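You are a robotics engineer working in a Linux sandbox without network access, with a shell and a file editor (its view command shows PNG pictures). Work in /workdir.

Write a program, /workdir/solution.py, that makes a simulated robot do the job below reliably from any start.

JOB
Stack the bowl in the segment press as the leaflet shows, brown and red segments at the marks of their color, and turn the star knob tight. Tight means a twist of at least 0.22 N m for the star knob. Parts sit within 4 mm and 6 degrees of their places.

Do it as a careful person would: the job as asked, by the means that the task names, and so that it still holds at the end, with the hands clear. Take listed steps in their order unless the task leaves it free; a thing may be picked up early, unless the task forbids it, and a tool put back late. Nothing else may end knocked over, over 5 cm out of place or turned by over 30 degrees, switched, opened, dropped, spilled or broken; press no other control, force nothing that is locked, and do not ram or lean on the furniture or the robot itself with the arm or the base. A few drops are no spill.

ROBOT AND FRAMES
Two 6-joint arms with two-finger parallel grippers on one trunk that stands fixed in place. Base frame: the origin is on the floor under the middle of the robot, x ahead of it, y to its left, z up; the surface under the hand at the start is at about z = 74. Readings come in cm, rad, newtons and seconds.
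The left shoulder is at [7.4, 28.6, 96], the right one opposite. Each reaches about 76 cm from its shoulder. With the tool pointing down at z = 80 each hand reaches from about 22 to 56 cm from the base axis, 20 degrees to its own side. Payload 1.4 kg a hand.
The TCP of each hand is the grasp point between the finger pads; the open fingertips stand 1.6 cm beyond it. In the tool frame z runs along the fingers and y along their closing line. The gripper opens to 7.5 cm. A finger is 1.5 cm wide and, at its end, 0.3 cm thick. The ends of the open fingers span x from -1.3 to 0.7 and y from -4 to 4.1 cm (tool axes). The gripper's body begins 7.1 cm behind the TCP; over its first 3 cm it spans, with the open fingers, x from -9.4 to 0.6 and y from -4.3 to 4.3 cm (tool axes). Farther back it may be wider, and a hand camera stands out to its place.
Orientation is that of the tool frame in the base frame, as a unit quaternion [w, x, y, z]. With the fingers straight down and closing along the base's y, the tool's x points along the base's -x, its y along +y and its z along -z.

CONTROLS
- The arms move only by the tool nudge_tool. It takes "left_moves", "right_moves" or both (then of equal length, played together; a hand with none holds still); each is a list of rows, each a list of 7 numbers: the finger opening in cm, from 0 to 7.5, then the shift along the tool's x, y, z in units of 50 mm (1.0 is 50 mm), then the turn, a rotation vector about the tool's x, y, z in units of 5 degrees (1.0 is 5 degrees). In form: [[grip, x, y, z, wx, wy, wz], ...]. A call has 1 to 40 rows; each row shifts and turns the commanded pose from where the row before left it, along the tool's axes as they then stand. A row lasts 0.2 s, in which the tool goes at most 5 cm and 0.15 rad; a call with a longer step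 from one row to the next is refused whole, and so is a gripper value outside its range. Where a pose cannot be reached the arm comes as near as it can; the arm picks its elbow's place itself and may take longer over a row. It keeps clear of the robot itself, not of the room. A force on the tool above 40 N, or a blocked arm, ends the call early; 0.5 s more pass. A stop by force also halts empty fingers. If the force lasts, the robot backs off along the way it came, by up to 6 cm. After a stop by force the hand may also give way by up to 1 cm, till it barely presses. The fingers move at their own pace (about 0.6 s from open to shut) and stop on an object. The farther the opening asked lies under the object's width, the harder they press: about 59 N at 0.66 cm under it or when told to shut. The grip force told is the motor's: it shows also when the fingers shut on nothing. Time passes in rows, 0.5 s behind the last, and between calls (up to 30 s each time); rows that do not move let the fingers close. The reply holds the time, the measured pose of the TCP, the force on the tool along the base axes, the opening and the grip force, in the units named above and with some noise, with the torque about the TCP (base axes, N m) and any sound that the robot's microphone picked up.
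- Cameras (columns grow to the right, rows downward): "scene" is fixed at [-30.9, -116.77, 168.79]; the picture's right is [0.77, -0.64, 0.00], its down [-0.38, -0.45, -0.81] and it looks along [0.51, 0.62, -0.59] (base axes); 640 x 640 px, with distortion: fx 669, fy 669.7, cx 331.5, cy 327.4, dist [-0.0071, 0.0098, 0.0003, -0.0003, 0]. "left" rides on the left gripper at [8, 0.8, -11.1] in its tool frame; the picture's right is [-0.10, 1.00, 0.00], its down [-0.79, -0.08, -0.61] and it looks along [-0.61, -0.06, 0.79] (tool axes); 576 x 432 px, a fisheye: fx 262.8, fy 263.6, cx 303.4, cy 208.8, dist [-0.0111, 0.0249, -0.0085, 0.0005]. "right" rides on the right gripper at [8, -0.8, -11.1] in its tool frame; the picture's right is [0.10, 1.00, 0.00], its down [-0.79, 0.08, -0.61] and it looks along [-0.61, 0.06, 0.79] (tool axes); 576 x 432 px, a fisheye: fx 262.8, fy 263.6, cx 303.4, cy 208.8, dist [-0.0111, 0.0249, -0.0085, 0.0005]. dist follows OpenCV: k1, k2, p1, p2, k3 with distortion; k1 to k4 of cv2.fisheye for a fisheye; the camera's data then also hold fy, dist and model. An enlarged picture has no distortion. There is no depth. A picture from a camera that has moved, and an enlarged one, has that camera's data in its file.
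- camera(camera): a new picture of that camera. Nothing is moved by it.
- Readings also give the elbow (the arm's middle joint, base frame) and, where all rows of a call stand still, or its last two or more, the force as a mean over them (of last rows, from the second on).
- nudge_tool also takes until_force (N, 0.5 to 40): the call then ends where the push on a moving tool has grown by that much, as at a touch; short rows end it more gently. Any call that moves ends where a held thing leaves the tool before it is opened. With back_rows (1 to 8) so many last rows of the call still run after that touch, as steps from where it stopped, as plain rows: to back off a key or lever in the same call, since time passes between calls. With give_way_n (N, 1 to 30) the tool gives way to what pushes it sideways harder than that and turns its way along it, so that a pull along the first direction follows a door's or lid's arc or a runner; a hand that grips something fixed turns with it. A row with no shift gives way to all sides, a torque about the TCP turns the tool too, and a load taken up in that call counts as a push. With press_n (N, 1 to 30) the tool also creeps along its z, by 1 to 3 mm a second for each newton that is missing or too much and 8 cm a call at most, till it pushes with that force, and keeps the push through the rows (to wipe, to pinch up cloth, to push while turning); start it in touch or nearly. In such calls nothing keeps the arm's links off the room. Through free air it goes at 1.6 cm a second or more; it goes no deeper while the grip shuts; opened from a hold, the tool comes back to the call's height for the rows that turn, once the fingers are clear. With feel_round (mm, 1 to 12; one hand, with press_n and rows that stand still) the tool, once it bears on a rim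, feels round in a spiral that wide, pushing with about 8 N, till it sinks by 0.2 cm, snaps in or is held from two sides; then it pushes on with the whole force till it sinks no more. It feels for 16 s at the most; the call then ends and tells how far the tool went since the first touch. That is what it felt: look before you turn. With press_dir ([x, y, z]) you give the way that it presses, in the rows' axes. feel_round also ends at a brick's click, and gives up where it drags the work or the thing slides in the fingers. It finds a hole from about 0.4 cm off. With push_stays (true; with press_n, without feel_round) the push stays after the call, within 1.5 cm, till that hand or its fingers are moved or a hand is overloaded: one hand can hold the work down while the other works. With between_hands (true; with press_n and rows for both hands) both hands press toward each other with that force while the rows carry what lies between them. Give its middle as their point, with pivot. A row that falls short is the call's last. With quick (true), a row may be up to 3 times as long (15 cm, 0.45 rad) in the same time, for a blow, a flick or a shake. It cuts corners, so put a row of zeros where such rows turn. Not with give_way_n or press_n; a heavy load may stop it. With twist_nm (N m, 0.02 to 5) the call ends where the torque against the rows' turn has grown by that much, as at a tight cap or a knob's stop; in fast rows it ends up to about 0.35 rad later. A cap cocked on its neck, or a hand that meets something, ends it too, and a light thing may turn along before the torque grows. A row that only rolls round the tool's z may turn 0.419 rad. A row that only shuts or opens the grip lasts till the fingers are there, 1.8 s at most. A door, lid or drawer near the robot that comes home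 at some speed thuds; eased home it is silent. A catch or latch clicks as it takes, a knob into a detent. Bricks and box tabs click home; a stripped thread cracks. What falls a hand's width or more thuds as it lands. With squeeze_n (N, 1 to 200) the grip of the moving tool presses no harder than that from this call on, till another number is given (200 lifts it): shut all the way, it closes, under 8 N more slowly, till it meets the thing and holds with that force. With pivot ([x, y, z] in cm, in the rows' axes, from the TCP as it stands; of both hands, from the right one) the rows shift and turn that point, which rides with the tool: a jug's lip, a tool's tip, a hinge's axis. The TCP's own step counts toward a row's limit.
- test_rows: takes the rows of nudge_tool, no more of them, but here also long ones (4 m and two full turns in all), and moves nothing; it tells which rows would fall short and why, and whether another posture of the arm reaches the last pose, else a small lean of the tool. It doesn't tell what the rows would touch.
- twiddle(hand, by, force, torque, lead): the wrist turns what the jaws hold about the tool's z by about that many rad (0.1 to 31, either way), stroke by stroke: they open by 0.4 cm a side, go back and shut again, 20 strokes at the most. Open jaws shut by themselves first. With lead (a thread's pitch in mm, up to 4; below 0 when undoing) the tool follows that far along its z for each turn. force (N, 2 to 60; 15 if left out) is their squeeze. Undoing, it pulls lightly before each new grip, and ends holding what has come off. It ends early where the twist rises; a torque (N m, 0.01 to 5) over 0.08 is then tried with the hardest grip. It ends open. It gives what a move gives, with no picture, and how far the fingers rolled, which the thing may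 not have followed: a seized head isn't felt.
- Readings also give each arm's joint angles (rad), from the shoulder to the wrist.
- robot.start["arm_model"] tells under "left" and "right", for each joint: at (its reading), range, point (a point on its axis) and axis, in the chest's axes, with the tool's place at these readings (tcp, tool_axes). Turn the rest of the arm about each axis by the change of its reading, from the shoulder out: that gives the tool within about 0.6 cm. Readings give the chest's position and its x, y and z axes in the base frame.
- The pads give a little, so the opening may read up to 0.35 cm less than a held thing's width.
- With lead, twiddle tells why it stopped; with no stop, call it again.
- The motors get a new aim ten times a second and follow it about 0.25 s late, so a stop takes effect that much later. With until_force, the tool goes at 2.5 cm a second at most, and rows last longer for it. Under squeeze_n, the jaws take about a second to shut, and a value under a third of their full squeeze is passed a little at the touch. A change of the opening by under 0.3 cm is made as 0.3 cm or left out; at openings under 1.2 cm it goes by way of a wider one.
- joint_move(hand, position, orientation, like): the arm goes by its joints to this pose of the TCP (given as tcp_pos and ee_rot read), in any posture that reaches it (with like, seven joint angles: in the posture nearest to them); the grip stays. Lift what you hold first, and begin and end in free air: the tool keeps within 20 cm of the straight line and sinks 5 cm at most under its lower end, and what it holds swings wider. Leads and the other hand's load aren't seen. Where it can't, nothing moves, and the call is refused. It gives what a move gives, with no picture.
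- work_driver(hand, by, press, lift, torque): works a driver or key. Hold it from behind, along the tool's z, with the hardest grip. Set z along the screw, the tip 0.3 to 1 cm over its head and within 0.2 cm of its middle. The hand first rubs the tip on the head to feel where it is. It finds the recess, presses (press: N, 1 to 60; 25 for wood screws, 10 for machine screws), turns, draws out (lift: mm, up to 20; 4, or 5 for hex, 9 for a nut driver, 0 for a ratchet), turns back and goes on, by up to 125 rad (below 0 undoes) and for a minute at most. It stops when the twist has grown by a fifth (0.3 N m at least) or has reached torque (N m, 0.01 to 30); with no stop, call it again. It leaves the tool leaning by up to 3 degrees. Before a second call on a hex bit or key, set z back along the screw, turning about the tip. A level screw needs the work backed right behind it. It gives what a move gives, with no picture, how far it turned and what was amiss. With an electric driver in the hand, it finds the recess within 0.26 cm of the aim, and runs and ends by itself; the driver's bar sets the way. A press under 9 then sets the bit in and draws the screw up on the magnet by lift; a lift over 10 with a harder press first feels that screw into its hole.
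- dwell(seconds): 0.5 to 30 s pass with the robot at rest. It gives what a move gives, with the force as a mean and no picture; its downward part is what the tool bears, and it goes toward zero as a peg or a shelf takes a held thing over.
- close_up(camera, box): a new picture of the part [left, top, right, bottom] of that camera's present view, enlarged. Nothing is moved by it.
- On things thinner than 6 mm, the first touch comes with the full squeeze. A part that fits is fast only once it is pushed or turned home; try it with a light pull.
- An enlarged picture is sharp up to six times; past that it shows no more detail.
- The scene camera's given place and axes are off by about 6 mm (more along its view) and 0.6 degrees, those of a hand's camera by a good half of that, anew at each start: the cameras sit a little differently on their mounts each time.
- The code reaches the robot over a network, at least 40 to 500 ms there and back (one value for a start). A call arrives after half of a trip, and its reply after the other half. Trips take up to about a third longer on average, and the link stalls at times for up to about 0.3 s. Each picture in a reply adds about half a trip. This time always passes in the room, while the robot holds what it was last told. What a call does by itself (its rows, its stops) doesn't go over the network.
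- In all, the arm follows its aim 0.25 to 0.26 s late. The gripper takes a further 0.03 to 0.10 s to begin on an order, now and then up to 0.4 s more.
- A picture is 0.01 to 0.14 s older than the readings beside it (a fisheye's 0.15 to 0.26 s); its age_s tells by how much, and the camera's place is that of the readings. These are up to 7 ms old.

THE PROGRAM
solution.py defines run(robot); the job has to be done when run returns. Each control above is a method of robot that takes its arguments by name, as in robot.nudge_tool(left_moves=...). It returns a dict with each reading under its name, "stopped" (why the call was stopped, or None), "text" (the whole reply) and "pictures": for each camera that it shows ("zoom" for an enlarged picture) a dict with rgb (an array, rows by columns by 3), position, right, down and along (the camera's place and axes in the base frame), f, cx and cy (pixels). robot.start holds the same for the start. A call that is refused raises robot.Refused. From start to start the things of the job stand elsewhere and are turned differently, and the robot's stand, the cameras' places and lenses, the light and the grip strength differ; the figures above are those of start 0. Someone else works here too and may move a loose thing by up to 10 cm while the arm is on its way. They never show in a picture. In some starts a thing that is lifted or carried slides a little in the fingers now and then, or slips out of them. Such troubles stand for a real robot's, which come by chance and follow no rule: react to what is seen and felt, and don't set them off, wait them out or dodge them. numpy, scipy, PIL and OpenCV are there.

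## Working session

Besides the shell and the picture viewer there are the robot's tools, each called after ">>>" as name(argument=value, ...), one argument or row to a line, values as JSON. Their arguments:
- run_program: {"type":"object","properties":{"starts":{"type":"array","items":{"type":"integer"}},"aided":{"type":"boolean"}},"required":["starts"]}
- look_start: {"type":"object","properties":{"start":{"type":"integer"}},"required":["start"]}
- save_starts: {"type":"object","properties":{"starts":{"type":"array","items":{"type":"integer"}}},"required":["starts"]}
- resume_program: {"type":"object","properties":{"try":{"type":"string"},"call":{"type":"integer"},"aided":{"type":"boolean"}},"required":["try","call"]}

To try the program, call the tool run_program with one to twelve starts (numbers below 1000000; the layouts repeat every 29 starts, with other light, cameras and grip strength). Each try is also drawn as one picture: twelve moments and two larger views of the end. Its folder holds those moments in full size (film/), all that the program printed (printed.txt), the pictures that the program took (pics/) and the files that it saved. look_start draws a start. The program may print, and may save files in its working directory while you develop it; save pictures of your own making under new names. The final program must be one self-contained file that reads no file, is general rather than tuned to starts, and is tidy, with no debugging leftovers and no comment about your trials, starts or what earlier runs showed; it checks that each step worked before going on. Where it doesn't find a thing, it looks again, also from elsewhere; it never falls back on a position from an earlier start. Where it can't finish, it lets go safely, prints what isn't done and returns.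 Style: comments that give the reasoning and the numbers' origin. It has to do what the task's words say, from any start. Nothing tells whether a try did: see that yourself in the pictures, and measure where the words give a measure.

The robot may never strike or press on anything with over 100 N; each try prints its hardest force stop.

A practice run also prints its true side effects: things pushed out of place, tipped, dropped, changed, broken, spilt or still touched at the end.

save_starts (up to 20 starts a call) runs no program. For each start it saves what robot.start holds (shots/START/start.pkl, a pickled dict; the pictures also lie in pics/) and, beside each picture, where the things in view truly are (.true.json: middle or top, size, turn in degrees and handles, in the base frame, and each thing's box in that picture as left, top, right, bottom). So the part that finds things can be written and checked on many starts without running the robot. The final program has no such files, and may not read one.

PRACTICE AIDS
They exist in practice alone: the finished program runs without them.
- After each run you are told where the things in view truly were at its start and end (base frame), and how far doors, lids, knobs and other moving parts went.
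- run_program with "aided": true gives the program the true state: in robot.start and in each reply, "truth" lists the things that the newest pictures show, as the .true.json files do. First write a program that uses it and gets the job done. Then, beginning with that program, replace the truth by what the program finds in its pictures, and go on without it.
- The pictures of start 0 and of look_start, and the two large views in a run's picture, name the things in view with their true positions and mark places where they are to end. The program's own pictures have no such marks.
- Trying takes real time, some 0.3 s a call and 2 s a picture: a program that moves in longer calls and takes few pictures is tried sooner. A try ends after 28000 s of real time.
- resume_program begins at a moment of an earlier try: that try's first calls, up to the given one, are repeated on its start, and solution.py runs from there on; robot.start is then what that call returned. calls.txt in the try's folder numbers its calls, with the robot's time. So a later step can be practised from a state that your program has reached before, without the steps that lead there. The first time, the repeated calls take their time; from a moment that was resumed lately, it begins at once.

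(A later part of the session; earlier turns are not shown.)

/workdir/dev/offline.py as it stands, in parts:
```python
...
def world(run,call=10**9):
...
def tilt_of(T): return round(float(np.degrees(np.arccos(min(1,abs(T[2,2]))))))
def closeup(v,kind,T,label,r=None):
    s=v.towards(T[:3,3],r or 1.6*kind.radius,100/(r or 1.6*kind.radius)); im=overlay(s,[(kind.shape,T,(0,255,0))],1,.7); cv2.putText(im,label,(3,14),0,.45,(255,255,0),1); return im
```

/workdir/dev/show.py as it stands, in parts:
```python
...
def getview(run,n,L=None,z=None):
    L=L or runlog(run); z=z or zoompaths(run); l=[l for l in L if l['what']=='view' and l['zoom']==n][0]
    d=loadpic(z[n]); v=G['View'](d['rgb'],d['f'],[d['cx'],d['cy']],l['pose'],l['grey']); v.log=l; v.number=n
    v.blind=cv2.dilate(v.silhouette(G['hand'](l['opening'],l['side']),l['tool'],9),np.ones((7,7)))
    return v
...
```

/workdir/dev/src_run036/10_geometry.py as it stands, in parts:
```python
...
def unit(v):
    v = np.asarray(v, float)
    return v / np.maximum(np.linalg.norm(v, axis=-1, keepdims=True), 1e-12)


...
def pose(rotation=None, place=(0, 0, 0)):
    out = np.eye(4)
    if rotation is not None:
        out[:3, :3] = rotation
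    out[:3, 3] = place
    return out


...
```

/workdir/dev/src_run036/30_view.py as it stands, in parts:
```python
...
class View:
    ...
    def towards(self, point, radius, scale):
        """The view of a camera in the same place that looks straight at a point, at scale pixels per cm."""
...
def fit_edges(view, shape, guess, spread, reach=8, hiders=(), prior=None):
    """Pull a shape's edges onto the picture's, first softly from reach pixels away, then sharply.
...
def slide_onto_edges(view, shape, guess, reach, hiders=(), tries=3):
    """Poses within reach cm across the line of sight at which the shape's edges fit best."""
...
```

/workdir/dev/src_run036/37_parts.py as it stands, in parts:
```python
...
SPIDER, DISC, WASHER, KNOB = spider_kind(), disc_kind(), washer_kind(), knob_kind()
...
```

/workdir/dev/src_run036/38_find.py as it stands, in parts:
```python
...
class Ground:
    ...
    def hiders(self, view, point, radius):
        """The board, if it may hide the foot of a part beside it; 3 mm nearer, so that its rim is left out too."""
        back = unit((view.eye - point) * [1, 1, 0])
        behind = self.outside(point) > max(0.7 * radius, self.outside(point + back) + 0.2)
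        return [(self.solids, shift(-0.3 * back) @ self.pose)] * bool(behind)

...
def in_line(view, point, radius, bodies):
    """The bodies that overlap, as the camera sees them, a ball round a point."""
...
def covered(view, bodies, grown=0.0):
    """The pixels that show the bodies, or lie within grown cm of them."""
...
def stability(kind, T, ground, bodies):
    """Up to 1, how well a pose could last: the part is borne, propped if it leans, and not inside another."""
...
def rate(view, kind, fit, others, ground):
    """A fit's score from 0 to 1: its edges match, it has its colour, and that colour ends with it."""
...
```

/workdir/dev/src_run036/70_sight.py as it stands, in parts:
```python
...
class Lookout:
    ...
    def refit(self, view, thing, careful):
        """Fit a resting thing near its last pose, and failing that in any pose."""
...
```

```bash
cd /workdir/dev; grep -n "z26[89]\|z27[0-8]" ../runs/036_start148/trace.txt; echo; grep -n " z8[5-9]\| z9[0-5]" ../runs/036_start311/trace.txt; cat hook.py; cat resume.py; grep -n "padauk ring\|HOOK" ../runs/029_start112/trace.txt
```

```text
347:1140.8 z269   -> [ 16.9 -53.9  75.5]
348:1140.8 z269 PLAN [call 717] washer [ 16.9 -53.9  75.5] t44 lean 34 pinch 0 right -> seat 0 effort 0 lean 10 cost 19 cpu 103 wall 1306
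349:1146.4 z270    refit TARGET washer [ 16.9 -53.9  75.5] 0.47 [ 2.   1.8  4.5 26.7 -1.9 30.4]
350:1146.4 z270 PICK FAILED 5.21
351:1146.4 z270 PLAN [call 723] washer [ 17.1 -53.7  75.9] t57 lean 40 pinch 0 right -> seat 0 effort 0 lean 20 cost 19 cpu 104 wall 1311
352:1153.7 z271    refit TARGET washer [ 17.1 -53.7  75.9] 0.8 [ -1.5   1.4 -10.4 -34.6  24.1 -19. ]
353:1153.7 z271 PICK FAILED 5.21
354:1153.7 z271 PLAN [call 725] washer [ 17.  -53.5  74.9] t19 lean 9 pinch 0 right -> seat 0 effort 0 lean 10 cost 11 cpu 105 wall 1315
355:1159.2 z272    refit TARGET washer [ 17.  -53.5  74.9] 0.74 [ -3.1  -0.6   7.1  -0.2 -25.4  -0.9]
356:1159.2 z272 PICK FAILED 5.21
357:1159.2 z272 PLAN [call 727] washer [ 16.7 -53.6  75.6] t44 lean 31 pinch 0 right -> seat 0 effort 0 lean 15 cost 15 cpu 106 wall 1320
358:1167.8 z273    refit TARGET washer [ 16.7 -53.6  75.6] 0.56 [  2.5   0.9   3.5 -32.4   5.7 -30.2]
359:1167.8 z273 PICK FAILED 5.21
360:1167.8 z273 PLAN [call 729] washer [ 16.9 -53.5  75.9] t56 lean 12 pinch 0 right -> [23.  -3.7] t35 effort 1 lean 20 cost 27 cpu 108 wall 1326
361:1173.2 z274    refit TARGET washer [ 16.9 -53.5  75.9] 0.73 [ -5.1  -4.   -2.3  16.6  22.2 -18.9]
362:1173.2 z274 PICK FAILED 5.21
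363:1173.2 z274 PLAN [call 731] washer [ 16.4 -53.9  75.7] t35 lean 27 pinch 0 right -> seat 0 effort 0 lean 10 cost 13 cpu 108 wall 1330
364:1178.6 z275    refit TARGET washer [ 16.4 -53.9  75.7] 0.68 [  3.6  -0.    0.3  29.6 -45.1  18.4]
365:1178.6 z275 PICK FAILED 5.21
366:1178.6 z275 PLAN [call 733] washer [ 16.8 -53.9  75.7] t45 lean 35 pinch 0 right -> seat 0 effort 0 lean 10 cost 19 cpu 110 wall 1335
367:1187.2 z276    refit TARGET washer [ 16.8 -53.9  75.7] 0.0 [ -0.9   3.1   3.  -32.2 -37.1 -23.1]
368:1187.2 z276 PICK FAILED 5.21
369:1187.2 z276 HUNT washer [ 16.8 -53.9  75.7] False
370:1200.8 z278   -> [ 16.8 -53.7  75.8]
371:1200.8 z278 PLAN [call 735] washer [ 16.8 -53.7  75.8] t44 lean 36 pinch 0 right -> seat 0 effort 0 lean 10 cost 15 cpu 116 wall 1353

90: 422.7 z85 down [-0.5 -0.7  0.3  0.7  0.2 -0.3]
91: 427.1 z86 LEFT walnut segment [-0.5 -0.2  0.   0.2 -0.1 -0. ] 0.92 103
92: 427.1 z86 PLAN [call 229] padauk segment [25.3 17.6 75.6] t90 lean 34 pinch 3 left -> [33.3 13.2] t90 effort 1 lean 50 cost 61 cpu 60 wall 616
93: 433.0 z87    refit TARGET padauk segment [25.3 17.6 75.6] 0.95 [ 1.4  2.1 -2.7 -0.3  0.7 -0.8]
94: 433.0 z87 PICK FAILED 4.02
95: 433.0 z87 PLAN [call 231] padauk segment [25.4 17.8 75.3] t89 lean 30 pinch 3 left -> [33.3 13.2] t90 effort 1 lean 55 cost 61 cpu 61 wall 620
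96: 435.6 z88    refit TARGET padauk segment [25.4 17.8 75.3] 0.92 [ 0.4 -0.9 -0.2 -0.1  0.6  0.1]
97: 435.6 z88 PICK FAILED 4.02
98: 435.6 z88 PLAN [call 233] padauk segment [25.4 17.7 75.3] t89 lean 36 pinch 3 left -> [33.3 13.2] t90 effort 2 lean 50 cost 61 cpu 64 wall 624
99: 439.7 z89    refit TARGET padauk segment [25.4 17.7 75.3] 0.94 [-0.5  1.1 -1.6  0.2  0.  -0.4]
100: 439.7 z89 PICK FAILED 2.89
101: 439.7 z89 PLAN [call 235] padauk segment [25.4 17.8 75.2] t89 lean 31 pinch 3 left -> [33.3 13.2] t90 effort 2 lean 55 cost 62 cpu 66 wall 629
102: 443.7 z90    refit TARGET padauk segment [25.4 17.8 75.2] 0.91 [ 0.5 -1.3  0.2  0.1  0.1  0.3]
103: 459.7 z90 PICK FAILED 2.89
104: 459.7 z90 PLAN [call 245] padauk segment [25.4 17.7 75.2] t89 lean 31 pinch 3 left -> [33.3 13.2] t90 effort 2 lean 55 cost 67 cpu 68 wall 644
105: 463.3 z91    refit TARGET padauk segment [25.4 17.7 75.2] 0.94 [ 8.1 -6.9  1.4 62.  61.9  3. ]
106: 463.3 z91    level left 2.04 1.93
107: 463.3 z91 PICK FAILED 2.89
108: 463.3 z91 PLAN [call 247] padauk segment [26.3 17.  75.3] t1 lean 5 pinch 2 left -> [33.3 13.2] t0 effort 1 lean 5 cost 29 cpu 69 wall 647
109: 467.4 z92    refit TARGET padauk segment [26.3 17.  75.3] 0.98 [ 4.3 -1.2 -1.4  0.9 -0.2  0.1]
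110: 467.4 z92 PICK FAILED 4.17
111: 467.4 z92 PLAN [call 249] padauk segment [26.7 16.9 75.2] t1 lean 6 pinch 2 left -> [33.3 13.2] t0 effort 2 lean 5 cost 29 cpu 71 wall 652
112: 470.8 z93    refit TARGET padauk segment [26.7 16.9 75.2] 0.97 [ 0.1  0.2 -0.7  0.3  0.2  0.3]
113: 470.8 z93 PICK FAILED 3.16
114: 470.8 z93 PLAN [call 251] padauk segment [26.7 16.9 75.1] t1 lean 16 pinch 2 right -> [ 52.5 -22.9] t0 effort 2 lean 15 cost 30 cpu 74 wall 657
115: 486.4 z94    refit TARGET padauk segment [26.7 16.9 75.1] 0.99 [-4.3  0.6  4.   0.1  0.4  0.4]
116: 486.4 z94    level right 3.64 3.45
117: 497.3 z95    held 0.97 99 [-2.  -0.   1.4  0.1 -0.6  0.7] open 2.3
import pickle, time, traceback, os, io, sys
np.set_printoptions(suppress=True,linewidth=200,precision=1)
LOG=[]; NZ=[0]; JOB=[None]; TRACE=open('trace.txt','w'); T0=time.process_time(); W0=time.time(); W=[W0]; CALLS=[0]; TRUTH=[None]
RESUME=globals().get('RESUME'); CAP=globals().get('CAP',4500)
def now(): return max(a.reply['t'] for a in JOB[0].arms) if JOB[0] else 0
def say(*a): print(f'{now():6.1f} z{NZ[0]-1}',*[np.round(x,2) if isinstance(x,float) else x for x in a],file=TRACE,flush=True)
def save_log(): pickle.dump(LOG,open('log.pkl','wb'))
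def state(a): return dict(side=a.side,aim=a.aim.copy(),read=a.read.copy(),errors=a.errors.copy(),opening=a.opening,grip=a.grip,force=a.force,torque=a.reply[a.side+'_torque'],mount=a.mount.copy(),t=a.reply['t'],grey=a.grey.copy(),tool=a.tool,learnt=a.learnt.copy())
def wrapm(cls,name):
    def deco(f):
        old=getattr(cls,name); setattr(cls,name,lambda self,*a,**k:f(old,self,*a,**k))
    return deco
MM=[10,10,10,57,57,57]
class Spy:
    def __init__(self,robot): self.robot=robot; self.start=robot.start; self.Refused=robot.Refused
    def __getattr__(self,name):
        f=getattr(self.robot,name)
        def call(**k):
            if CALLS[1:]==[]: CALLS.append(0); r=f(**k); CALLS[0]+=1; W[0]=time.time(); return r
            if time.time()-W[0]>CAP: raise Stuck('dev: wall time')
            CALLS[0]+=1; r=f(**k); t=r.get('text','')
            if 'truth' in r: TRUTH[0]=r['truth']
            extra=' '.join(l for l in t.split('\n') if not l.startswith(('left_','right_','chest','t:','left joints','right joints')))
            if r.get('stopped') or name in('twiddle','work_driver') or 'feel_round' in k or any(w in t for w in('short','cannot','sound','thud','reach','click')): say('   !!',name,extra.replace('; the commanded pose is now the measured one','')[:500])
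            return r
        return call
@wrapm(Arm,'play')
def _(old,self,rows,**o):
    before=state(self); out=old(self,rows,**o)
    LOG.append(dict(state(self),what='play',before=before,aims=np.array([r[0] for r in rows]),stopped=out,options=o,mode=MODE[0]))
    return out
MODE=[None]
@wrapm(Arm,'follow')
def _(old,self,path,*a,**k):
    MODE[0]=dict(free=k.get('free',True),goal=path[-1].copy(),start=self.joints,n=len(path)); out=old(self,path,*a,**k); MODE[0]=None; return out
@wrapm(Arm,'window')
def _(old,self,low,high):
    v=old(self,low,high); v.number=NZ[0]; NZ[0]+=1
    LOG.append(dict(state(self),what='view',zoom=v.number,pose=v.pose.copy(),low=low,high=high,truth=TRUTH[0],press=JOB[0] and JOB[0].room.press)); return v
def notefit(what,view,kind,fit,**k):
    if fit.pose is not None: LOG.append(dict(what='fit',tag=what,zoom=view.number,kind=kind,pose=inverse(view.pose)@fit.pose,match=fit.match,score=fit.score,count=fit.count,**k))
@wrapm(Arm,'find_mount')
def _(old,self):
    m=self.mount.copy(); ok=old(self); say('mount',self.side,ok,gap(m,self.mount)*[10,10,10,1000,1000,1000]); return ok
@wrapm(Gauge,'update')
def _(old,self,arm,view,fit):
    e=gap(fit.pose,self.press); old(self,arm,view,fit); notefit('press',view,'press',fit)
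    if fit.match<.55 or (JOB[0].room.ground is not None and norm(e[:3])>.6): say('   press',arm.side,fit.match,fit.count,e*MM)
@wrapm(Lookout,'see_press')
def _(old,self,*a):
    T=old(self,*a)
    if T is None: say('   PRESS NOT SEEN')
    return T
@wrapm(Lookout,'see_held')
def _(old,self,view,plan,doubt):
    g=plan.grip; fit=old(self,view,plan,doubt); notefit('held',view,plan.thing.kind.name,fit); loose=doubt==-1
    A,B=inverse(g),inverse(plan.grip); d=gap(A,B)*MM
    if loose or np.abs(d).max()>.8 or fit.match<.5: say('   held',fit.match,fit.count,d,'open',plan.arm.opening)
    return fit
@wrapm(Lookout,'refit')
def _(old,self,view,thing,careful):
    fit=old(self,view,thing,careful); notefit('rest',view,thing.kind.name,fit); d=gap(thing.pose,thing.kind.like(fit.pose,thing.pose))*MM
    if careful or fit.score<.6 or np.abs(d).max()>15: say('   refit','TARGET' if careful else '',thing.kind.name,thing.pose[:3,3],fit.score,d)
    return fit
@wrapm(Lookout,'hunt')
def _(old,self,thing,*a):
    say('HUNT',thing.kind.name,None if thing.pose is None else thing.pose[:3,3],*a); old(self,thing,*a); say('  ->',thing.lost or thing.pose[:3,3])
def tilt_of(T): return round(float(np.degrees(np.arccos(min(1,abs(T[2,2]))))))
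@wrapm(Lookout,'prepare')
def _(old,self):
    JOB[0]=self
    if RESUME: return load_state(self)
    old(self); say('press',self.room.press[:3,3],yaw_of(self.room.press)/DEG,'board',self.room.ground.pose[:2,3],self.room.ground.half)
    say('map',' '.join(f"{t.kind.name[0]}{t.kind.name.split()[-1][0]}"+('LOST' if t.lost else f"{t.pose[:2,3].round().astype(int)}t{tilt_of(t.pose)}") for t in self.room.things))
KINDS={k.name:k for k in STOCK}
def dump_state(job):
    room=job.room; seats=[s for step in job.steps for s in step]
    arms=[{k:(v if k!='reply' else {n:x for n,x in v.items() if n!='pictures'}) for k,v in a.__dict__.items() if k not in('robot','chain','errors','lens','load','other')} for a in job.arms]
    things=[dict(t.__dict__,kind=t.kind.name,at=[i for i,s in enumerate(seats) if s.thing is t]) for t in room.things]
    g=room.ground
    pickle.dump(dict(arms=arms,things=things,press=room.press,gauge=(job.gauge.state,job.gauge.covariance),ground=dict(pose=g.pose,half=g.half,corners=g.corners,field=g.field.corners,solids=g.solids.corners)),open(f'state_{CALLS[0]}.pkl','wb'))
def load_state(job):
    d=pickle.loads(RESUME['state']) if isinstance(RESUME,dict) else RESUME; room=job.room; seats=[s for step in job.steps for s in step]
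    for a,s in zip(job.arms,d['arms']): a.__dict__.update(s)
    job.gauge.state[:]=d['gauge'][0]; job.gauge.covariance=d['gauge'][1]; room.press=d['press']
    room.ground=g=Ground.__new__(Ground); g.__dict__.update(d['ground']); g.field=Solids(g.field); g.solids=Solids(g.solids)
    for s in d['things']:
        t=Thing(KINDS[s['kind']],None); t.__dict__.update({k:v for k,v in s.items() if k not in('kind','at')}); room.things.append(t)
        for i in s['at']: seats[i].thing=t
def lean(T): return round(float(np.degrees(np.arccos(min(1,-T[2,2])))))
def tell(p): return f'{p.arm.side} -> '+(f'seat {yaw_of(p.seat.pose)/DEG:.0f}' if p.seat else f'{p.target[:2,3]} t{tilt_of(p.target)}')+f' effort {p.effort} lean {lean(p.tool)}'
@wrapm(Job,'choose')
def _(old,self,seats):
    if max(t.failures for t in self.room.things)>4.5: raise Stuck('dev: too many failures')
    save_log(); dump_state(self); c=CALLS[0]; p=old(self,seats); t=p.thing
    say(f'PLAN [call {c}] {t.kind.name} {t.pose[:3,3]} t{tilt_of(t.pose)} lean {lean(t.pose@p.grip)} pinch {p.pinches.index(p.pinch)} {tell(p)} cost {p.cost:.0f} cpu {time.process_time()-T0:.0f} wall {time.time()-W0:.0f}'); return p
@wrapm(Job,'replan')
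def _(old,self,plan,aside):
    say('REPLAN',aside); ok=old(self,plan,aside); say('  ->',ok and tell(plan)); return ok
@wrapm(Job,'set_aside')
def _(old,self,plan): say('SET ASIDE'); old(self,plan)
@wrapm(Lookout,'review')
def _(old,self,t): say('REVIEW',t.kind.name); old(self,t)
@wrapm(Gauge,'level')
def _(old,self,arm,view,fit,h):
    z=fit.pose[2,3]; old(self,arm,view,fit,h)
    if abs(z-h)>.2: say('   level',arm.side,(z-h)*10,(fit.pose[2,3]-h)*10)
@wrapm(Job,'pick')
def _(old,self,plan):
    ok=old(self,plan)
    if not ok: say('PICK FAILED',plan.arm.opening)
    return ok
@wrapm(Job,'inspect')
def _(old,self,*a):
    try: return old(self,*a)
    except Slipped: say('SLIPPED',a[0].arm.opening,a[0].arm.tool[:3,3]); raise
@wrapm(Room,'route')
def _(old,self,arm,goal,*a):
    w=old(self,arm,goal,*a)
    if not w[1]: say('   NO ROUTE' if w[0] is None else '   narrow',arm.side,arm.tool[:3,3],arm.tool_at(goal)[:3,3])
    return w
_run=run
def run(robot):
    spy=Spy(robot)
    if RESUME: spy.start=pickle.loads(RESUME['start']); CALLS[0]=RESUME['call']
    pickle.dump({k:v for k,v in spy.start.items()},open('start.pkl','wb'))
    try: _run(spy)
    except Exception: say(traceback.format_exc()); print(traceback.format_exc()[-400:])
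    save_log(); say('END cpu',time.process_time()-T0,'wall',time.time()-W0)
"""python3 resume.py RUN CALL -> res_data.py (put before hook.py in build)"""
import sys,zlib; from tools import *
d=rundir(sys.argv[1]); call=int(sys.argv[2]); s=pickle.load(open(d+'/start.pkl','rb'))
for p in s['pictures'].values(): p['rgb']=np.zeros_like(p['rgb'])
s.pop('truth',None); s['pictures']={k:dict(p,rgb=np.zeros(p['rgb'].shape,np.uint8)) for k,p in s['pictures'].items()}
z=lambda b:repr(zlib.compress(b,9))
open('/workdir/dev/res_data.py','w').write(f"import zlib\nRESUME=dict(state=zlib.decompress({z(open(f'{d}/state_{call}.pkl','rb').read())}),start=zlib.decompress({z(pickle.dumps(s))}),call={call})\n")
print(os.path.basename(d),call,os.path.getsize('/workdir/dev/res_data.py'))
285:1007.3 z223    refit TARGET padauk ring [ 62.5 -61.1  76. ] 0.8 [ 3.7 -1.9  4.8 -0.5 -1.   0.4]
286:1007.3 z223 HOOK [ 62.1 -60.8  78.4] [ 0.5 -0.3 -0.8] [-7.9  4.3 -0.7]
287:1019.1 z223 REVIEW padauk ring
288:1023.5 z224    refit TARGET padauk ring [ 55.9 -57.4  75.9] 0.82 [ 25.  -12.3   7.9  -6.8 -11.9   0.5]
289:1023.5 z224 PLAN [call 616] padauk ring [ 58.4 -58.7  76.7] t1 lean 30 pinch 3 right -> seat 0 effort 0 lean 30 cost 18 cpu 88 wall 1387
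290:1026.9 z225    refit TARGET padauk ring [ 58.4 -58.7  76.7] 0.83 [ 1.2 -0.1 -0.2  0.1  0.1  0.1]
302:1055.5 z234 LEFT padauk ring [ 1.2  0.1  0.7 -0.2  0.   0.2] 0.89 336
```

```bash
cd /workdir/dev; sed -n 343,347p ../runs/036_start148/trace.txt; sed -n 371,400p ../runs/036_start148/trace.txt; grep "press \[\| map" ../runs/036_start148/trace.txt | head -3; python3 show.py 36_148 4 320 269 270 271 272 273 274 275 276 277 278 279 280
```

```text
1122.2 z266 PLAN [call 714] washer [ 17.3 -54.   75.6] t48 lean 38 pinch 0 right -> seat 0 effort 0 lean 10 cost 15 cpu 98 wall 1291
1129.4 z267    refit TARGET washer [ 17.3 -54.   75.6] 0.0 [  2.3   4.2  -0.3 -11.4 -41.3  -1.1]
1129.4 z267 PICK FAILED 5.23
1129.4 z267 HUNT washer [ 17.3 -54.   75.6] False
1140.8 z269   -> [ 16.9 -53.9  75.5]
1200.8 z278 PLAN [call 735] washer [ 16.8 -53.7  75.8] t44 lean 36 pinch 0 right -> seat 0 effort 0 lean 10 cost 15 cpu 116 wall 1353
1207.8 z279    refit TARGET washer [ 16.8 -53.7  75.8] 0.65 [-1.5  1.4 -0.7 -0.   0.2 -0. ]
1218.8 z280    held 0.67 174 [-2.5  0.  -1.3 -0.4 -1.8  0.1] open 3.22
1230.9 z283 gate [ 0.7 -2.9 -9.8  0.1 -0.1 -0. ]
1232.7 z284 gate [-0.3 -0.9 -6.6  0.2 -0.7 -0. ]
1234.2 z285 gate [ 0.2 -0.4 -1.9 -0.2 -0.2  0. ]
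1235.7 z285   step [ -0.6  -0.3 -10.4  -0.3   0.2   0. ] [5.4 3.8 1.8]
1237.0 z285   step [-0.5 -0.1 -7.4 -0.3  0.3  0. ] [5.6 4.  2.5]
1239.0 z285   step [-0.9  0.7 -1.3 -0.3  0.1  0.1] [-0.8  1.   2.7]
1240.3 z285   step [-1.   0.5  0.5 -0.2 -0.1  0.1] [-0.6 -0.   2.8]
1240.3 z286 down [-0.6  0.2  0.6 -0.1 -0.1  0. ]
1242.0 z286   sink [-1.   0.4 -4.5  0.2  0.5  0.9] [ 2.1 -2.   3.5] 45.8
1243.5 z286   sink [-0.4 -0.2  0.7  0.1  0.3  0.4] [-0.1  1.9  3.4] 46.1
1243.5 z287 seat [-1.   0.   1.2  0.   0.4 -0. ] [-0.1  1.9  3.4]
1247.1 z288 LEFT washer [ 1.2  0.4  0.4 -0.   0.4 -0. ] 0.9 134
1247.1 z288 PLAN [call 770] star knob [ 15.1 -61.2  76.6] t88 lean 17 pinch 1 right -> [30.4 -2.1] t57 effort 2 lean 18 cost 33 cpu 128 wall 1417
1262.8 z289    refit TARGET star knob [ 15.1 -61.2  76.6] 0.77 [-0.1 -1.  -0.2 -0.  -0.2 -0.8]
1262.8 z289    level right 4.21 4.2
1272.8 z290    held 0.66 337 [-1.2  0.   0.6 -0.8  1.8  0. ] open 4.68
1286.3 z292    refit TARGET star knob [29.5 -1.1 77.2] 0.87 [ 2.3  2.3  4.3 -3.3  4.3 -0.4]
1286.3 z292 PLAN [call 786] star knob [29.7 -0.8 77.6] t45 lean 41 pinch 0 right -> seat 0 effort 0 lean 5 cost 15 cpu 129 wall 1445
1291.3 z293    refit TARGET star knob [29.7 -0.8 77.6] 0.73 [ 0.3  1.4 -1.  -1.6 -0.6  0.1]
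1302.0 z294    held 0.67 350 [-0.8 -0.1 -1.  -0.5 -1.1 -0.1] open 4.25
1309.7 z296    held 0.79 350 [-0.4  0.1  1.3  0.1  2.   0.1] open 4.25
1312.5 z297 gate [ 0.1 -1.4 -9.  -0.2 -0.3  0. ]
1314.0 z298 gate [ 0.2 -1.2 -7.4 -0.  -0.6  0.5]
1315.6 z299 gate [ 0.7  0.2 -1.2 -0.1 -0.5 -0.2]
1317.3 z300 gate [ 0.2  0.1  0.4 -0.1 -0.3  0.4]
1319.1 z300   step [ 0.1  0.3 -0.7 -0.  -0.4  0. ] [1.6 2.2 6.5]
1319.1 z301 down [-0.1  0.2 -0.5 -0.  -0.4 -0. ]
  81.5 z21 press [ 28.4 -20.1  75.5] 89.84 board [ 38.1 -20.1] [20.2 43.8]
  81.5 z21 map wr[ 27 -41]t1 mr[ 35 -61]t0 pr[ 58 -59]t0 ss[52  4]t0 bd[ 50 -40]t0 ms[34  4]t1 ms[27  2]t0 ms[27 -5]t0 ms[19  3]t0 ms[20 -3]t1 ms[34 -2]t1 ws[19 14]t0 ws[27  9]t0 ws[33  9]t0 ps[31 22]t0 ps[27 16]t0 ps[23 29]t1 sk[ 15 -62]t88 ww[ 17 -54]t48
 430.7 z93    refit  maple segment [34.6  3.5 76.4] 0.51 [ 3.2  1.2  3.   0.1 -0.1  0. ]
```

View /tmp/a.png

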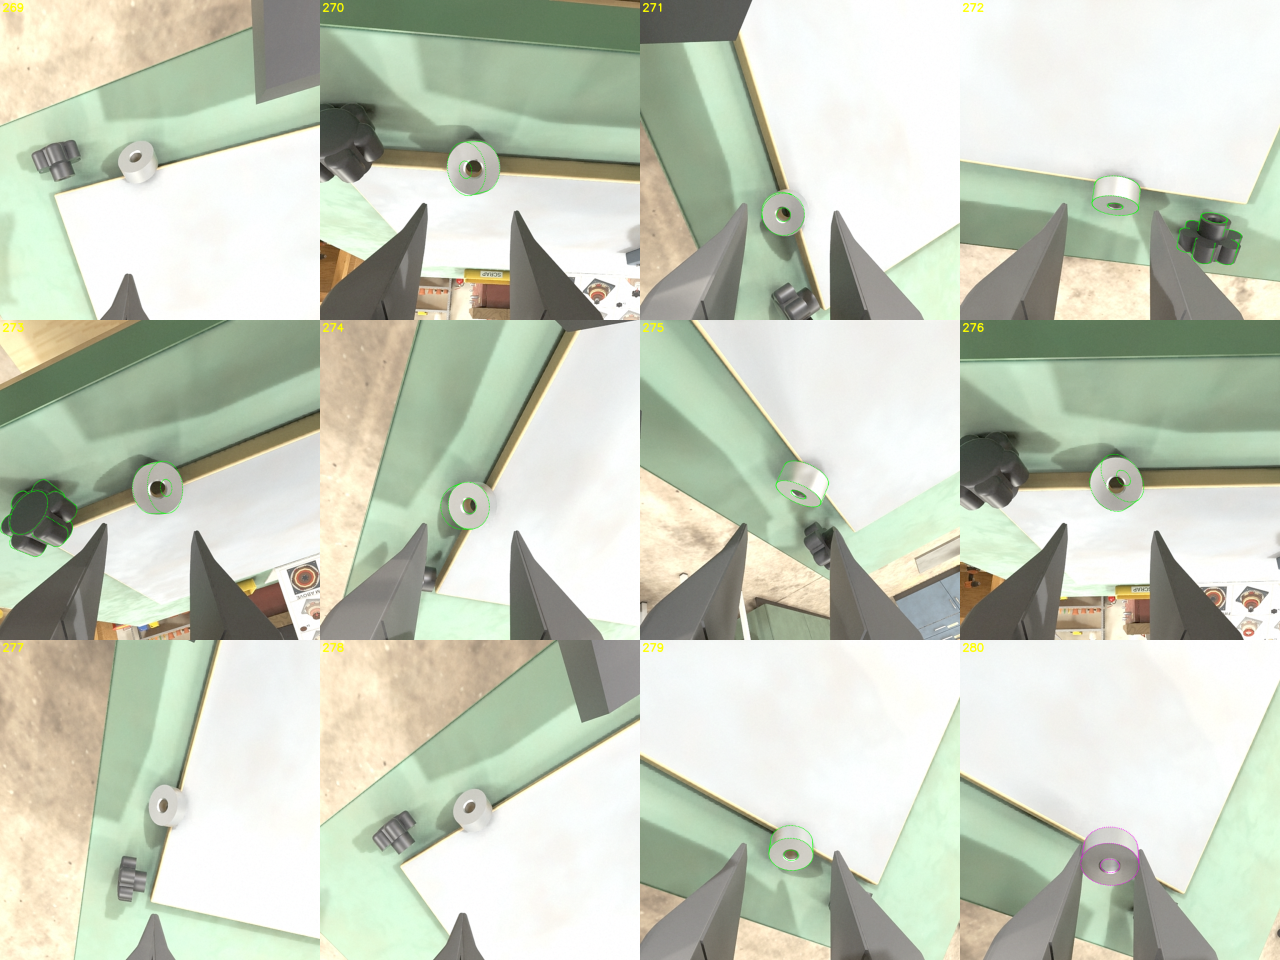

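```bash
cd /workdir/dev; sed -n 140,310p src/38_find*; sed -n 95,259p src/30_view*
```

```text
def band_round(silhouette, pixels):
    return cv2.dilate(silhouette, np.ones((2 * pixels + 3,) * 2)) - cv2.dilate(silhouette, np.ones((3, 3)))


def stability(kind, T, ground, bodies):
    """Up to 1, how well a pose could last: the part is borne, propped if it leans, and not inside another."""
    corners = carry(T, kind.solids.points)
    from_bodies = min([apart((kind.solids, T), body, 3) for body in bodies], default=3)
    air = min((corners[:, 2] - ground.level(corners)).min(), from_bodies)
    # Leaning on the board's edge, its middle is beside the board.
    propped = from_bodies < 0.5 or -0.33 < ground.outside(T[:3, 3]) / kind.radius < 1.2
    lean = 0 if propped else kind.nearest_rest(T)[1]
    return np.interp(air, [0.7, 2.0], [1, 0.55]) * np.interp(lean, [0.08, 0.25], [1, 0.72]) * \
        np.interp(from_bodies, [-1.0, -0.4], [0.75, 1])


def rate(view, kind, fit, others, ground):
    """A fit's score from 0 to 1: its edges match, it has its colour, and that colour ends with it."""
    silhouette = view.silhouette(kind.solids, fit.pose)
    mask, rim = ground.colour(view, kind.colour)
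    judged = (view.blind == 0) & ~others & ~rim
    inside = (cv2.erode(silhouette, np.ones((3, 3))) > 0) & judged
    if inside.sum() <= 0.3 * silhouette.sum() or not fit.count:
        return 0.0
    fill = min(1.0, 0.1 + np.maximum(mask, 0.8 * view.burnt(kind.colour))[inside].mean())
    whole = 1 - 0.4 * (others | (view.blind > 0))[silhouette > 0].mean()
    if kind is WASHER:  # it mirrors its surroundings, and seen edge-on it is like any corner of the board
        plain = (view.mask("grey") | view.mask("green"))[inside].mean()
        facing = abs(unit(view.eye - fit.pose[:3, 3]) @ fit.pose[:3, 2])
        return whole * fit.match * min(1, 0.2 + plain) * min(1, 0.85 + 0.3 * fill) * min(1, 0.55 + 1.3 * facing)
    band = (band_round(silhouette, max(2, int(0.4 * view.scale(fit.pose[:3, 3])))) > 0) & judged
    spill = (mask & band).sum() / max(band.sum(), 1)
    return whole * (0.3 + 0.7 * fit.match) * fill * (1 - (0.3 if kind is KNOB else 0.6) * spill)


def orientations(kind, leaning, rests=None):
    """Poses on z = 0 in which the part may lie; leaning ones are tipped over an edge."""
    poses = []
    for down in kind.rests[:rests]:
        repeats = kind.folds if abs(down[2]) > 0.99 else 1 + kind.flips * (abs(down[0]) > 0.99)
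        yaws = np.arange(0, 360 / repeats, min(15, 120 / repeats) * (1 + leaning)) if repeats else [0]
        poses += [kind.lying(down, yaw * DEG) for yaw in yaws]
    if leaning:
        tilt = np.arctan2(1.5, 1.1 * kind.radius)
        turned = [turn(polar(tilt, way)) @ T[:3, :3] for T in poses for way in POCKETS[::2]]
        poses = [pose(R, Z * kind.drop(R)) for R in turned]
    return poses


def search(view, kind, point, reach, bodies, ground, guesses=None):
    """The best fit of a part within reach of a point, from any rest or from the guessed poses.

    Outlines are compared in a small picture. Parts at the board's edge or on the press may lean.
    """
    small = view.towards(point, kind.radius + reach + 1.2, np.clip(45 / kind.radius, 9, 18))
    bodies = in_line(view, point, kind.radius + reach, bodies) + ground.hiders(view, point, kind.radius)
    in_front = [(solids, T) for solids, T in bodies if solids is not PRESS.solids]
    others, scale = covered(small, in_front), small.scale(point)
    mask, rim = ground.colour(small, kind.colour)
    unknown = (small.blind > 0) | others | rim | small.burnt(kind.colour) & ~mask
    colour = np.where(unknown, 0.4, mask).astype(np.float32)
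    uneven = abs(ground.outside(point)) < kind.radius or point[2] > BOARD + kind.half + 1.5

    def best_of(poses, tilt, tries=5):
        ranked = []
        for T in poses:
            silhouette, cut = small.silhouette(kind.solids, T), int(reach * scale)
            template = silhouette - 0.7 * band_round(silhouette, int(0.5 * scale)).astype(np.float32)
            fills = cv2.matchTemplate(colour, template[cut:-cut, cut:-cut], cv2.TM_CCORR) / silhouette.sum()
            shifts = np.subtract(cv2.minMaxLoc(fills)[3], cut) + square_grid(4, 2)
            shifts = square_grid(cut, 2) if kind is WASHER else shifts
            scores = edge_scores(Outline(small, kind.shape, T, most=90), shifts, 3)
            scores += 0.15 * fills[tuple((shifts + cut).T[::-1])] if kind is WASHER else fills.max()
            ranked.append((scores.max(), swung(small, T, shifts[scores.argmax()])))
        fits = []
        for _, T in sorted(ranked, key=lambda entry: -entry[0])[:tries]:
            spread = [1.5, 1.5, 1.0 if uneven else 0.25, tilt, tilt, 0.3]
            if guesses is None and not uneven:
                T[:3, 3] = small.on_level(small.project(T[:3, 3]), ground.level(point) + kind.drop(T))
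            if tilt > 0.1:
                T = fit_edges(small, kind.shape, T, spread, 9, bodies).pose
            fit = fit_edges(small, kind.shape, T, spread, 6, bodies)
            fit.score = rate(small, kind, fit, others, ground) * stability(kind, fit.pose, ground, bodies)
            fits.append(fit)
        return max(fits, key=lambda fit: fit.score), tilt

    def laid(poses):
        floor = max(ground.level(point), point[2] - kind.half - 1.0) if uneven else ground.level(point)
        return [pose(T[:3, :3], small.on_level(small.centre, floor + T[2, 3])) for T in poses]

    poses = guesses or laid(orientations(kind, False))
    fit, tilt = best_of(poses, 0.05, 9) if kind is KNOB else best_of(poses, 0.015)  # the knob rolls on its hub's rim
    if uneven:
        # A free tilt always fits better, the more so if it can hide the washer's faint flank.
        loose, handicap = [best_of(poses, 0.2)], 0.7 if kind is WASHER else 0.2
        if guesses is None and max(fit.score, loose[0][0].score) < 0.85:
            loose.append(best_of(laid(orientations(kind, True)), 0.2, 12))
        fit, tilt = max([(fit, tilt)] + loose, key=lambda entry: entry[0].score - handicap * entry[1])
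    if fit.count and view.scale(point) > 1.2 * scale:
        spread = [1.5, 1.5, 1.0 if uneven else 0.25, tilt, tilt, 0.3]
        fine = fit_edges(view, kind.shape, fit.pose, spread, int(2.5 * view.scale(point) / scale), bodies)
        fit.pose, fit.information = fine.pose, fine.information
    return fit


def resting_point(view, pixel, kind, bodies, ground):
    """Where a part's middle is, if it shows at that pixel and rests on the ground or on a body."""
    points = view.on_level(np.tile(pixel, (60, 1)), np.linspace(BOARD + 14, TABLE, 60)[:, None])
    under = points - Z * kind.half
    borne = under[:, 2] <= ground.level(points) + 0.15
    for solids, T in bodies:
        borne |= solids.distance(carry(inverse(T), under)) < -0.05
    return points[borne.argmax()]


def seeds(view, kind, bodies, ground, anywhere):
    """Places in a view where a part may be that the bodies do not explain: (promise, point, reach).

    The press and its marks show many colours, so it is searched only if the part may be anywhere.
    """
    mask, rim = ground.colour(view, kind.colour)
    alike = [other.solids for other in STOCK if other.colour == kind.colour]
    known = [(solids, T) for solids, T in bodies if not anywhere or solids in alike]
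    free = ground.region(view, ground.holds) & (view.blind == 0) & ~covered(view, known, 0.5)
    masks = [mask & ~rim & free]
    if kind is WASHER:  # a sharp edge parts it from a patch of light beside it, and its hole is a dark spot
        masks.append(masks[0] & (np.hypot(*(slope[..., 0] for slope in view.slopes)) < 0.02))
        value, cm = view.smooth[..., 1], view.scale(view.on_level(np.full(2, view.size / 2), BOARD))
        kernel = cv2.getStructuringElement(cv2.MORPH_ELLIPSE, (int(np.clip(1.8 * cm, 9, 61)),) * 2)
        spots = (value < 0.45 * cv2.morphologyEx(value, cv2.MORPH_CLOSE, kernel)) & view.mask("grey") & free
        masks.append(cv2.dilate(cv2.morphologyEx(spots.astype(np.uint8), cv2.MORPH_OPEN, np.ones((3, 3))), kernel) > 0)
    border = cv2.dilate(np.pad(view.blind[2:-2, 2:-2], 2, constant_values=1), np.ones((5, 5))) > 0
    found = []
    for mask in masks:
        opened = cv2.morphologyEx(mask.astype(np.uint8), cv2.MORPH_OPEN, np.ones((3, 3)))
        _, labels, boxes, _ = cv2.connectedComponentsWithStats(opened)
        for label in 1 + np.flatnonzero(boxes[1:, 4] > 25):
            x, y, width, height, area = boxes[label]
            point = resting_point(view, [x + width / 2, y + height / 2], kind, bodies if anywhere else [], ground)
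            scale, cut = view.scale(point), label in labels[border]
            size = max(width, height) / scale / 2
            if size < 2.5 * kind.radius + 3 and area / scale ** 2 > 0.4 * kind.radius ** 2:
                promise = (0.4 if cut else 1) / norm(point - view.eye)
                found.append((promise, point, np.clip(size - 0.7 * kind.radius, 1.6, 5) + 2 * cut))
    return found


def discover(views, kind, bodies, ground, least=0.55, anywhere=False):
    """Fits of all parts of a kind that the views show besides the bodies, the best first."""
    found, tried = [], []
    for _ in range(3):  # parts that touch form one blob, which gives them up one after the other
        known = list(bodies) + [(kind.solids, fit.pose) for fit in found]
        places = [(*seed, view) for view in views for seed in seeds(view, kind, known, ground, anywhere)]
        before = len(found)
        for _, point, reach, view in sorted(places, key=lambda place: -place[0])[:30]:
            if any(norm(point - fit.pose[:3, 3]) < kind.radius for fit in found[before:]) or \
                    any(view is old and norm(point - spot) < 0.7 for old, spot in tried):
                continue
            tried.append((view, point))
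            fit = search(view, kind, point, reach, list(bodies) + [(kind.solids, f.pose) for f in found], ground)
            apart = all(norm(fit.pose[:3, 3] - other.pose[:3, 3]) > max(1.9, 0.8 * kind.radius) for other in found)
            if fit.score > least and apart and ground.holds(fit.pose[None, :3, 3])[0]:
                found.append(fit)
        if len(found) == before:
            break
    return sorted(found, key=lambda fit: -fit.score)
    def project(self, points):
        local = (np.asarray(points, float) - self.eye) @ self.pose[:3, :3]
        return self.centre + self.f * local[..., :2] / np.maximum(local[..., 2:], 0.5)

    def rays(self, pixels):
        flat = (np.asarray(pixels, float) - self.centre) / self.f
        return unit(np.concatenate([flat, np.ones_like(flat[..., :1])], -1)) @ self.pose[:3, :3].T

    def on_level(self, pixels, z):
        rays = self.rays(pixels)
        return self.eye + rays * ((z - self.eye[2]) / rays[..., 2:])

    def scale(self, point):
        """Pixels per cm at a point."""
        return self.f / max((point - self.eye) @ self.pose[:3, 2], 0.5)

    def shows(self, pixels, border=3):
        inside = ((pixels > border) & (pixels < self.size - 1 - border)).all(-1)
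        index = np.clip(pixels, 0, self.size - 1).astype(int)
        return inside & (self.blind[index[..., 1], index[..., 0]] == 0)

    def silhouette(self, solids, T, first=None):
        """A mask of the solids, or of the first so many of them."""
        mask = np.zeros((self.size, self.size), np.uint8)
        for corners in solids.corners[:first]:
            pixels = np.clip(self.project(carry(T, corners)), -4000, 4000)
            cv2.fillConvexPoly(mask, cv2.convexHull(np.round(pixels * 4).astype(np.int32)), 1, shift=2)
        return mask

    def contrast(self, pixels, normals):
        """How strong an edge with that normal is at those pixels; crossing edges count against it."""
        where = pixels.astype(np.float32)
        dx, dy = (cv2.remap(s, where, None, cv2.INTER_LINEAR) for s in self.slopes)
        nx, ny = normals[..., :1].astype(np.float32), normals[..., 1:].astype(np.float32)
        across, along = dx * nx + dy * ny, dy * nx - dx * ny
        return np.sqrt(np.maximum((across ** 2).sum(-1) - 2 * (along ** 2).sum(-1), 0))


class Outline:
    """The edge points of a posed shape that a view shows, with their normals in the picture."""

    def __init__(self, view, shape, T, hiders=(), most=700):
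        index = shape.visible(carry(inverse(T), view.eye))
        keep = view.shows(view.project(carry(T, shape.points[index])))
        for solids, where in hiders:
            back = inverse(where)
            keep &= ~solids.hides(carry(back @ T, shape.points[index]), carry(back, view.eye), 0.03)
        stride = int(keep.sum()) // most + 1
        self.index = index[keep][::stride]
        self.points = carry(T, shape.points[self.index])
        self.pixels = view.project(self.points)
        along = shape.along[self.index] @ T[:3, :3].T
        self.normals = unit(view.project(self.points + 0.01 * along) - self.pixels)[:, ::-1] * [1, -1]
        # The points of an edge that runs along the line of sight crowd together, so they count for less.
        self.weights = np.linalg.norm(np.cross(along, unit(self.points - view.eye)), axis=1) + 0.01
        self.view, self.origin = view, T[:3, 3]

    def __len__(self):
        return len(self.index)

    def jacobian(self):
        """How far each point moves along its normal for a step of the shape (see nudged)."""
        view = self.view
        local = (self.points - view.eye) @ view.pose[:3, :3]
        outward = -(self.normals * local[:, :2]).sum(1) / local[:, 2]
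        push = (view.f / local[:, 2:] * np.c_[self.normals, outward]) @ view.pose[:3, :3].T
        return np.c_[push, np.cross(self.points - self.origin, push)]

    def edges(self, reach):
        """The picture's edges on each normal: their offsets in pixels, and weights from 0 to 1."""
        offsets = np.arange(-reach - 1, reach + 2)
        pixels = self.pixels[:, None] + offsets[None, :, None] * self.normals[:, None]
        along = 2.0 * (self.normals[:, ::-1] * [1, -1])[:, None]
        strength = sum(self.view.contrast(pixels + k * along, self.normals[:, None]) for k in (-1, 0, 1)) / 3
        before, here, after = strength[:, :-2], strength[:, 1:-1], strength[:, 2:]
        peak = (here > before) & (here >= after) & self.view.shows(pixels[:, 1:-1])
        fine = 0.5 * (before - after) / np.minimum(before - 2 * here + after, -1e-6)
        # After the blur, a step of 10 % in tone rises by 0.025 a pixel; grain stays under half of that.
        return offsets[1:-1] + np.clip(fine, -0.5, 0.5), peak * here ** 2 / (here ** 2 + 0.02 ** 2) * (here > 0.006)


class Fit:
    """A pose found in a picture. match is the share of the visible edge points that lie on an edge."""

    def __init__(self, T, match=0.0, count=0, information=None):
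        self.pose, self.match, self.count, self.information = T, match, count, information
        self.score = 0.0


def fit_edges(view, shape, guess, spread, reach=8, hiders=(), prior=None):
    """Pull a shape's edges onto the picture's, first softly from reach pixels away, then sharply.

    spread (six values, as a step) tells how far the pose may be from prior, which is guess unless given.
    """
    T, prior = guess, guess if prior is None else prior
    stiffness = np.diag(1 / np.square(spread)) if np.ndim(spread) == 1 else np.linalg.inv(spread)
    widths = np.geomspace(max(reach / 2, 1.2), 0.9, 3 if reach < 8 else 4)
    for width in widths:
        outline = Outline(view, shape, T, hiders)
        if len(outline) < 12:
            return Fit(guess)
        offsets, weights = outline.edges(int(2.5 * width) + 2)
        J, step, pull = outline.jacobian(), np.zeros(6), gap(T, prior)
        # Neighbouring points share their errors, so all of them count as 40 independent ones at the most.
        share = min(1.0, 40 / len(outline)) / width ** 2
        for _ in range(8):
            near = weights * np.exp(-0.5 * ((offsets - (J @ step)[:, None]) / width) ** 2)
            total = near.sum(1)
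            target = (near * offsets).sum(1) / np.maximum(total, 1e-9)
            trust = share * outline.weights * total / (total + 0.25)
            information = J.T @ (trust[:, None] * J)
            step = np.linalg.solve(information + stiffness, J.T @ (trust * target) + stiffness @ pull)
        T = nudged(T, step)
    hits = (weights * (np.abs(offsets - (J @ step)[:, None]) < 1.6)).max(1)
    # One long edge fits almost anywhere, so the direction that fits worst counts as well.
    ways = np.round(np.arctan2(*outline.normals.T) / (np.pi / 4)) % 4
    shares = [outline.weights * (ways == way) / outline.weights.sum() for way in range(4)]
    worst = min(hits @ share / share.sum() for share in shares if share.sum() > 0.1)
    return Fit(T, float(0.6 * hits @ sum(shares) + 0.4 * worst), len(outline), information)


def edge_scores(outline, shifts, width):
    """The share of an outline that lies on the picture's edges, for each shift in pixels (of all or each point)."""
    sectors = np.round(np.arctan2(outline.normals[:, 1], outline.normals[:, 0]) / (np.pi / 8)).astype(int) % 8
    pixels = (outline.pixels[:, None] + shifts).astype(np.float32)
    scores = np.zeros(pixels.shape[1])
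    for sector in np.unique(sectors):
        where = pixels[sectors == sector]
        scores += cv2.remap(outline.view.edge_map(sector, width), where, None, cv2.INTER_NEAREST).sum(0)
    return scores / max(len(outline), 1)


def square_grid(reach, step):
    line = step * np.arange(-(reach // step), reach // step + 1)
    return np.stack(np.meshgrid(line, line), -1).reshape(-1, 2)


def swung(view, T, pixels):
    """T moved across the line of sight by so many pixels."""
    centre = view.project(T[:3, 3])
    return pose(T[:3, :3], view.eye + view.rays(centre + pixels) * norm(T[:3, 3] - view.eye))


def slide_onto_edges(view, shape, guess, reach, hiders=(), tries=3):
    """Poses within reach cm across the line of sight at which the shape's edges fit best."""
    pixel_reach = reach * view.scale(guess[:3, 3])
    step = max(2, int(pixel_reach / 25))
    shifts = square_grid(pixel_reach, step)
    scores = edge_scores(Outline(view, shape, guess, hiders, most=220), shifts, step // 2 * 2 + 3)
    found = []
    for _ in range(tries):
        best = shifts[scores.argmax()]
        scores[np.linalg.norm(shifts - best, axis=1) < max(8, pixel_reach / 6)] = -1
        found.append(swung(view, guess, best))
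    return found


def sweep(view, shape, poses, steps, hiders=(), tries=3):
    """Each pose shifted by the step that lays its edges best on the picture's; the best few of these."""
    ranked = []
    for T in poses:
        outline = Outline(view, shape, T, hiders, 260)
        scores = edge_scores(outline, view.project(outline.points[:, None] + steps) - outline.pixels[:, None], 5)
        ranked.append((scores.max(), shift(steps[scores.argmax()]) @ T))
    return [T for _, T in sorted(ranked, key=lambda entry: -entry[0])[:tries]]
```

```bash
cd /workdir/dev; cat > t_wash.py <<'E'
from offline import *
run='36_148'; job=world(run,735); room=job.room
w=[t for t in room.things if t.kind is WASHER][0]; T0=w.pose.copy(); print(T0[:3,3],T0[:3,2])
ims=[]
for z in (267,270,271,272,273,274,275,276,279):
    v=getview(run,z); small=v.towards(T0[:3,3],WASHER.radius+3,18)
    bodies=in_line(v,T0[:3,3],4,room.bodies(w))+room.ground.hiders(v,T0[:3,3],WASHER.radius)
    others=covered(small,bodies)
    out=[]
    for tilt in (0.015,0.2):
        c=[fit_edges(small,WASHER.shape,T,[1.5,1.5,1,tilt,tilt,.3],6,bodies) for T in slide_onto_edges(small,WASHER.shape,T0,1.5,bodies)]
        f=max(c,key=lambda f:f.match); out.append((round(f.match,2),f.count,round(rate(small,WASHER,f,others,room.ground),2),round(stability(WASHER,f.pose,room.ground,bodies),2),tilt_of(f.pose),round(float(np.degrees(np.arccos(abs(f.pose[:3,2]@T0[:3,2])))))))
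        ims.append(closeup(v,WASHER,f.pose,f'{z} {f.match:.2f}'))
    w.pose=T0; f=job.refit(v,w,True)
    print(z,out,'refit',round(f.score,2),round(float(np.degrees(np.arccos(min(1,abs(f.pose[:3,2]@T0[:3,2])))))), 'facing',round(abs(unit(v.eye-T0[:3,3])@T0[:3,2]),2))
    ims.append(closeup(v,WASHER,f.pose,f'{z} refit {f.score:.2f}'))
ims=[cv2.resize(i,(210,210)) for i in ims]
ims+=[np.zeros_like(ims[0])]*(-len(ims)%6)
cv2.imwrite('/tmp/a.png',np.vstack([np.hstack(ims[i:i+6]) for i in range(0,len(ims),6)])[...,::-1])
E
python3 t_wash.py
```

```text
[ 16.761 -53.925  75.732] [-0.701  0.023  0.713]
267 [(0.8, 194, np.float64(0.76), np.float64(1.0), 46, 3), (0.95, 178, np.float64(0.89), np.float64(1.0), 51, 7)] refit 0.89 3 facing 0.98
270 [(0.94, 190, 0.0, np.float64(1.0), 46, 1), (0.94, 174, 0.0, np.float64(1.0), 49, 4)] refit 0.46 43 facing 0.99
271 [(0.77, 202, np.float64(0.77), np.float64(1.0), 44, 0), (0.79, 202, np.float64(0.79), np.float64(1.0), 44, 1)] refit 0.79 26 facing 0.91
272 [(0.61, 205, np.float64(0.61), np.float64(1.0), 44, 0), (0.62, 205, np.float64(0.62), np.float64(1.0), 44, 1)] refit 0.76 0 facing 0.44
273 [(0.95, 182, 0.0, np.float64(1.0), 45, 0), (0.95, 174, 0.0, np.float64(1.0), 45, 2)] refit 0.46 46 facing 0.99
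274 [(0.71, 202, np.float64(0.71), np.float64(1.0), 44, 1), (0.72, 206, np.float64(0.72), np.float64(1.0), 43, 1)] refit 0.71 1 facing 0.87
275 [(0.68, 206, np.float64(0.68), np.float64(1.0), 45, 0), (0.67, 206, np.float64(0.67), np.float64(1.0), 45, 0)] refit 0.68 0 facing 0.4
276 [(0.94, 190, 0.0, np.float64(1.0), 46, 1), (0.94, 182, 0.0, np.float64(1.0), 49, 4)] refit 0.0 54 facing 0.98
279 [(0.63, 206, np.float64(0.63), np.float64(1.0), 44, 0), (0.63, 206, np.float64(0.63), np.float64(1.0), 44, 0)] refit 0.63 0 facing 0.74
```

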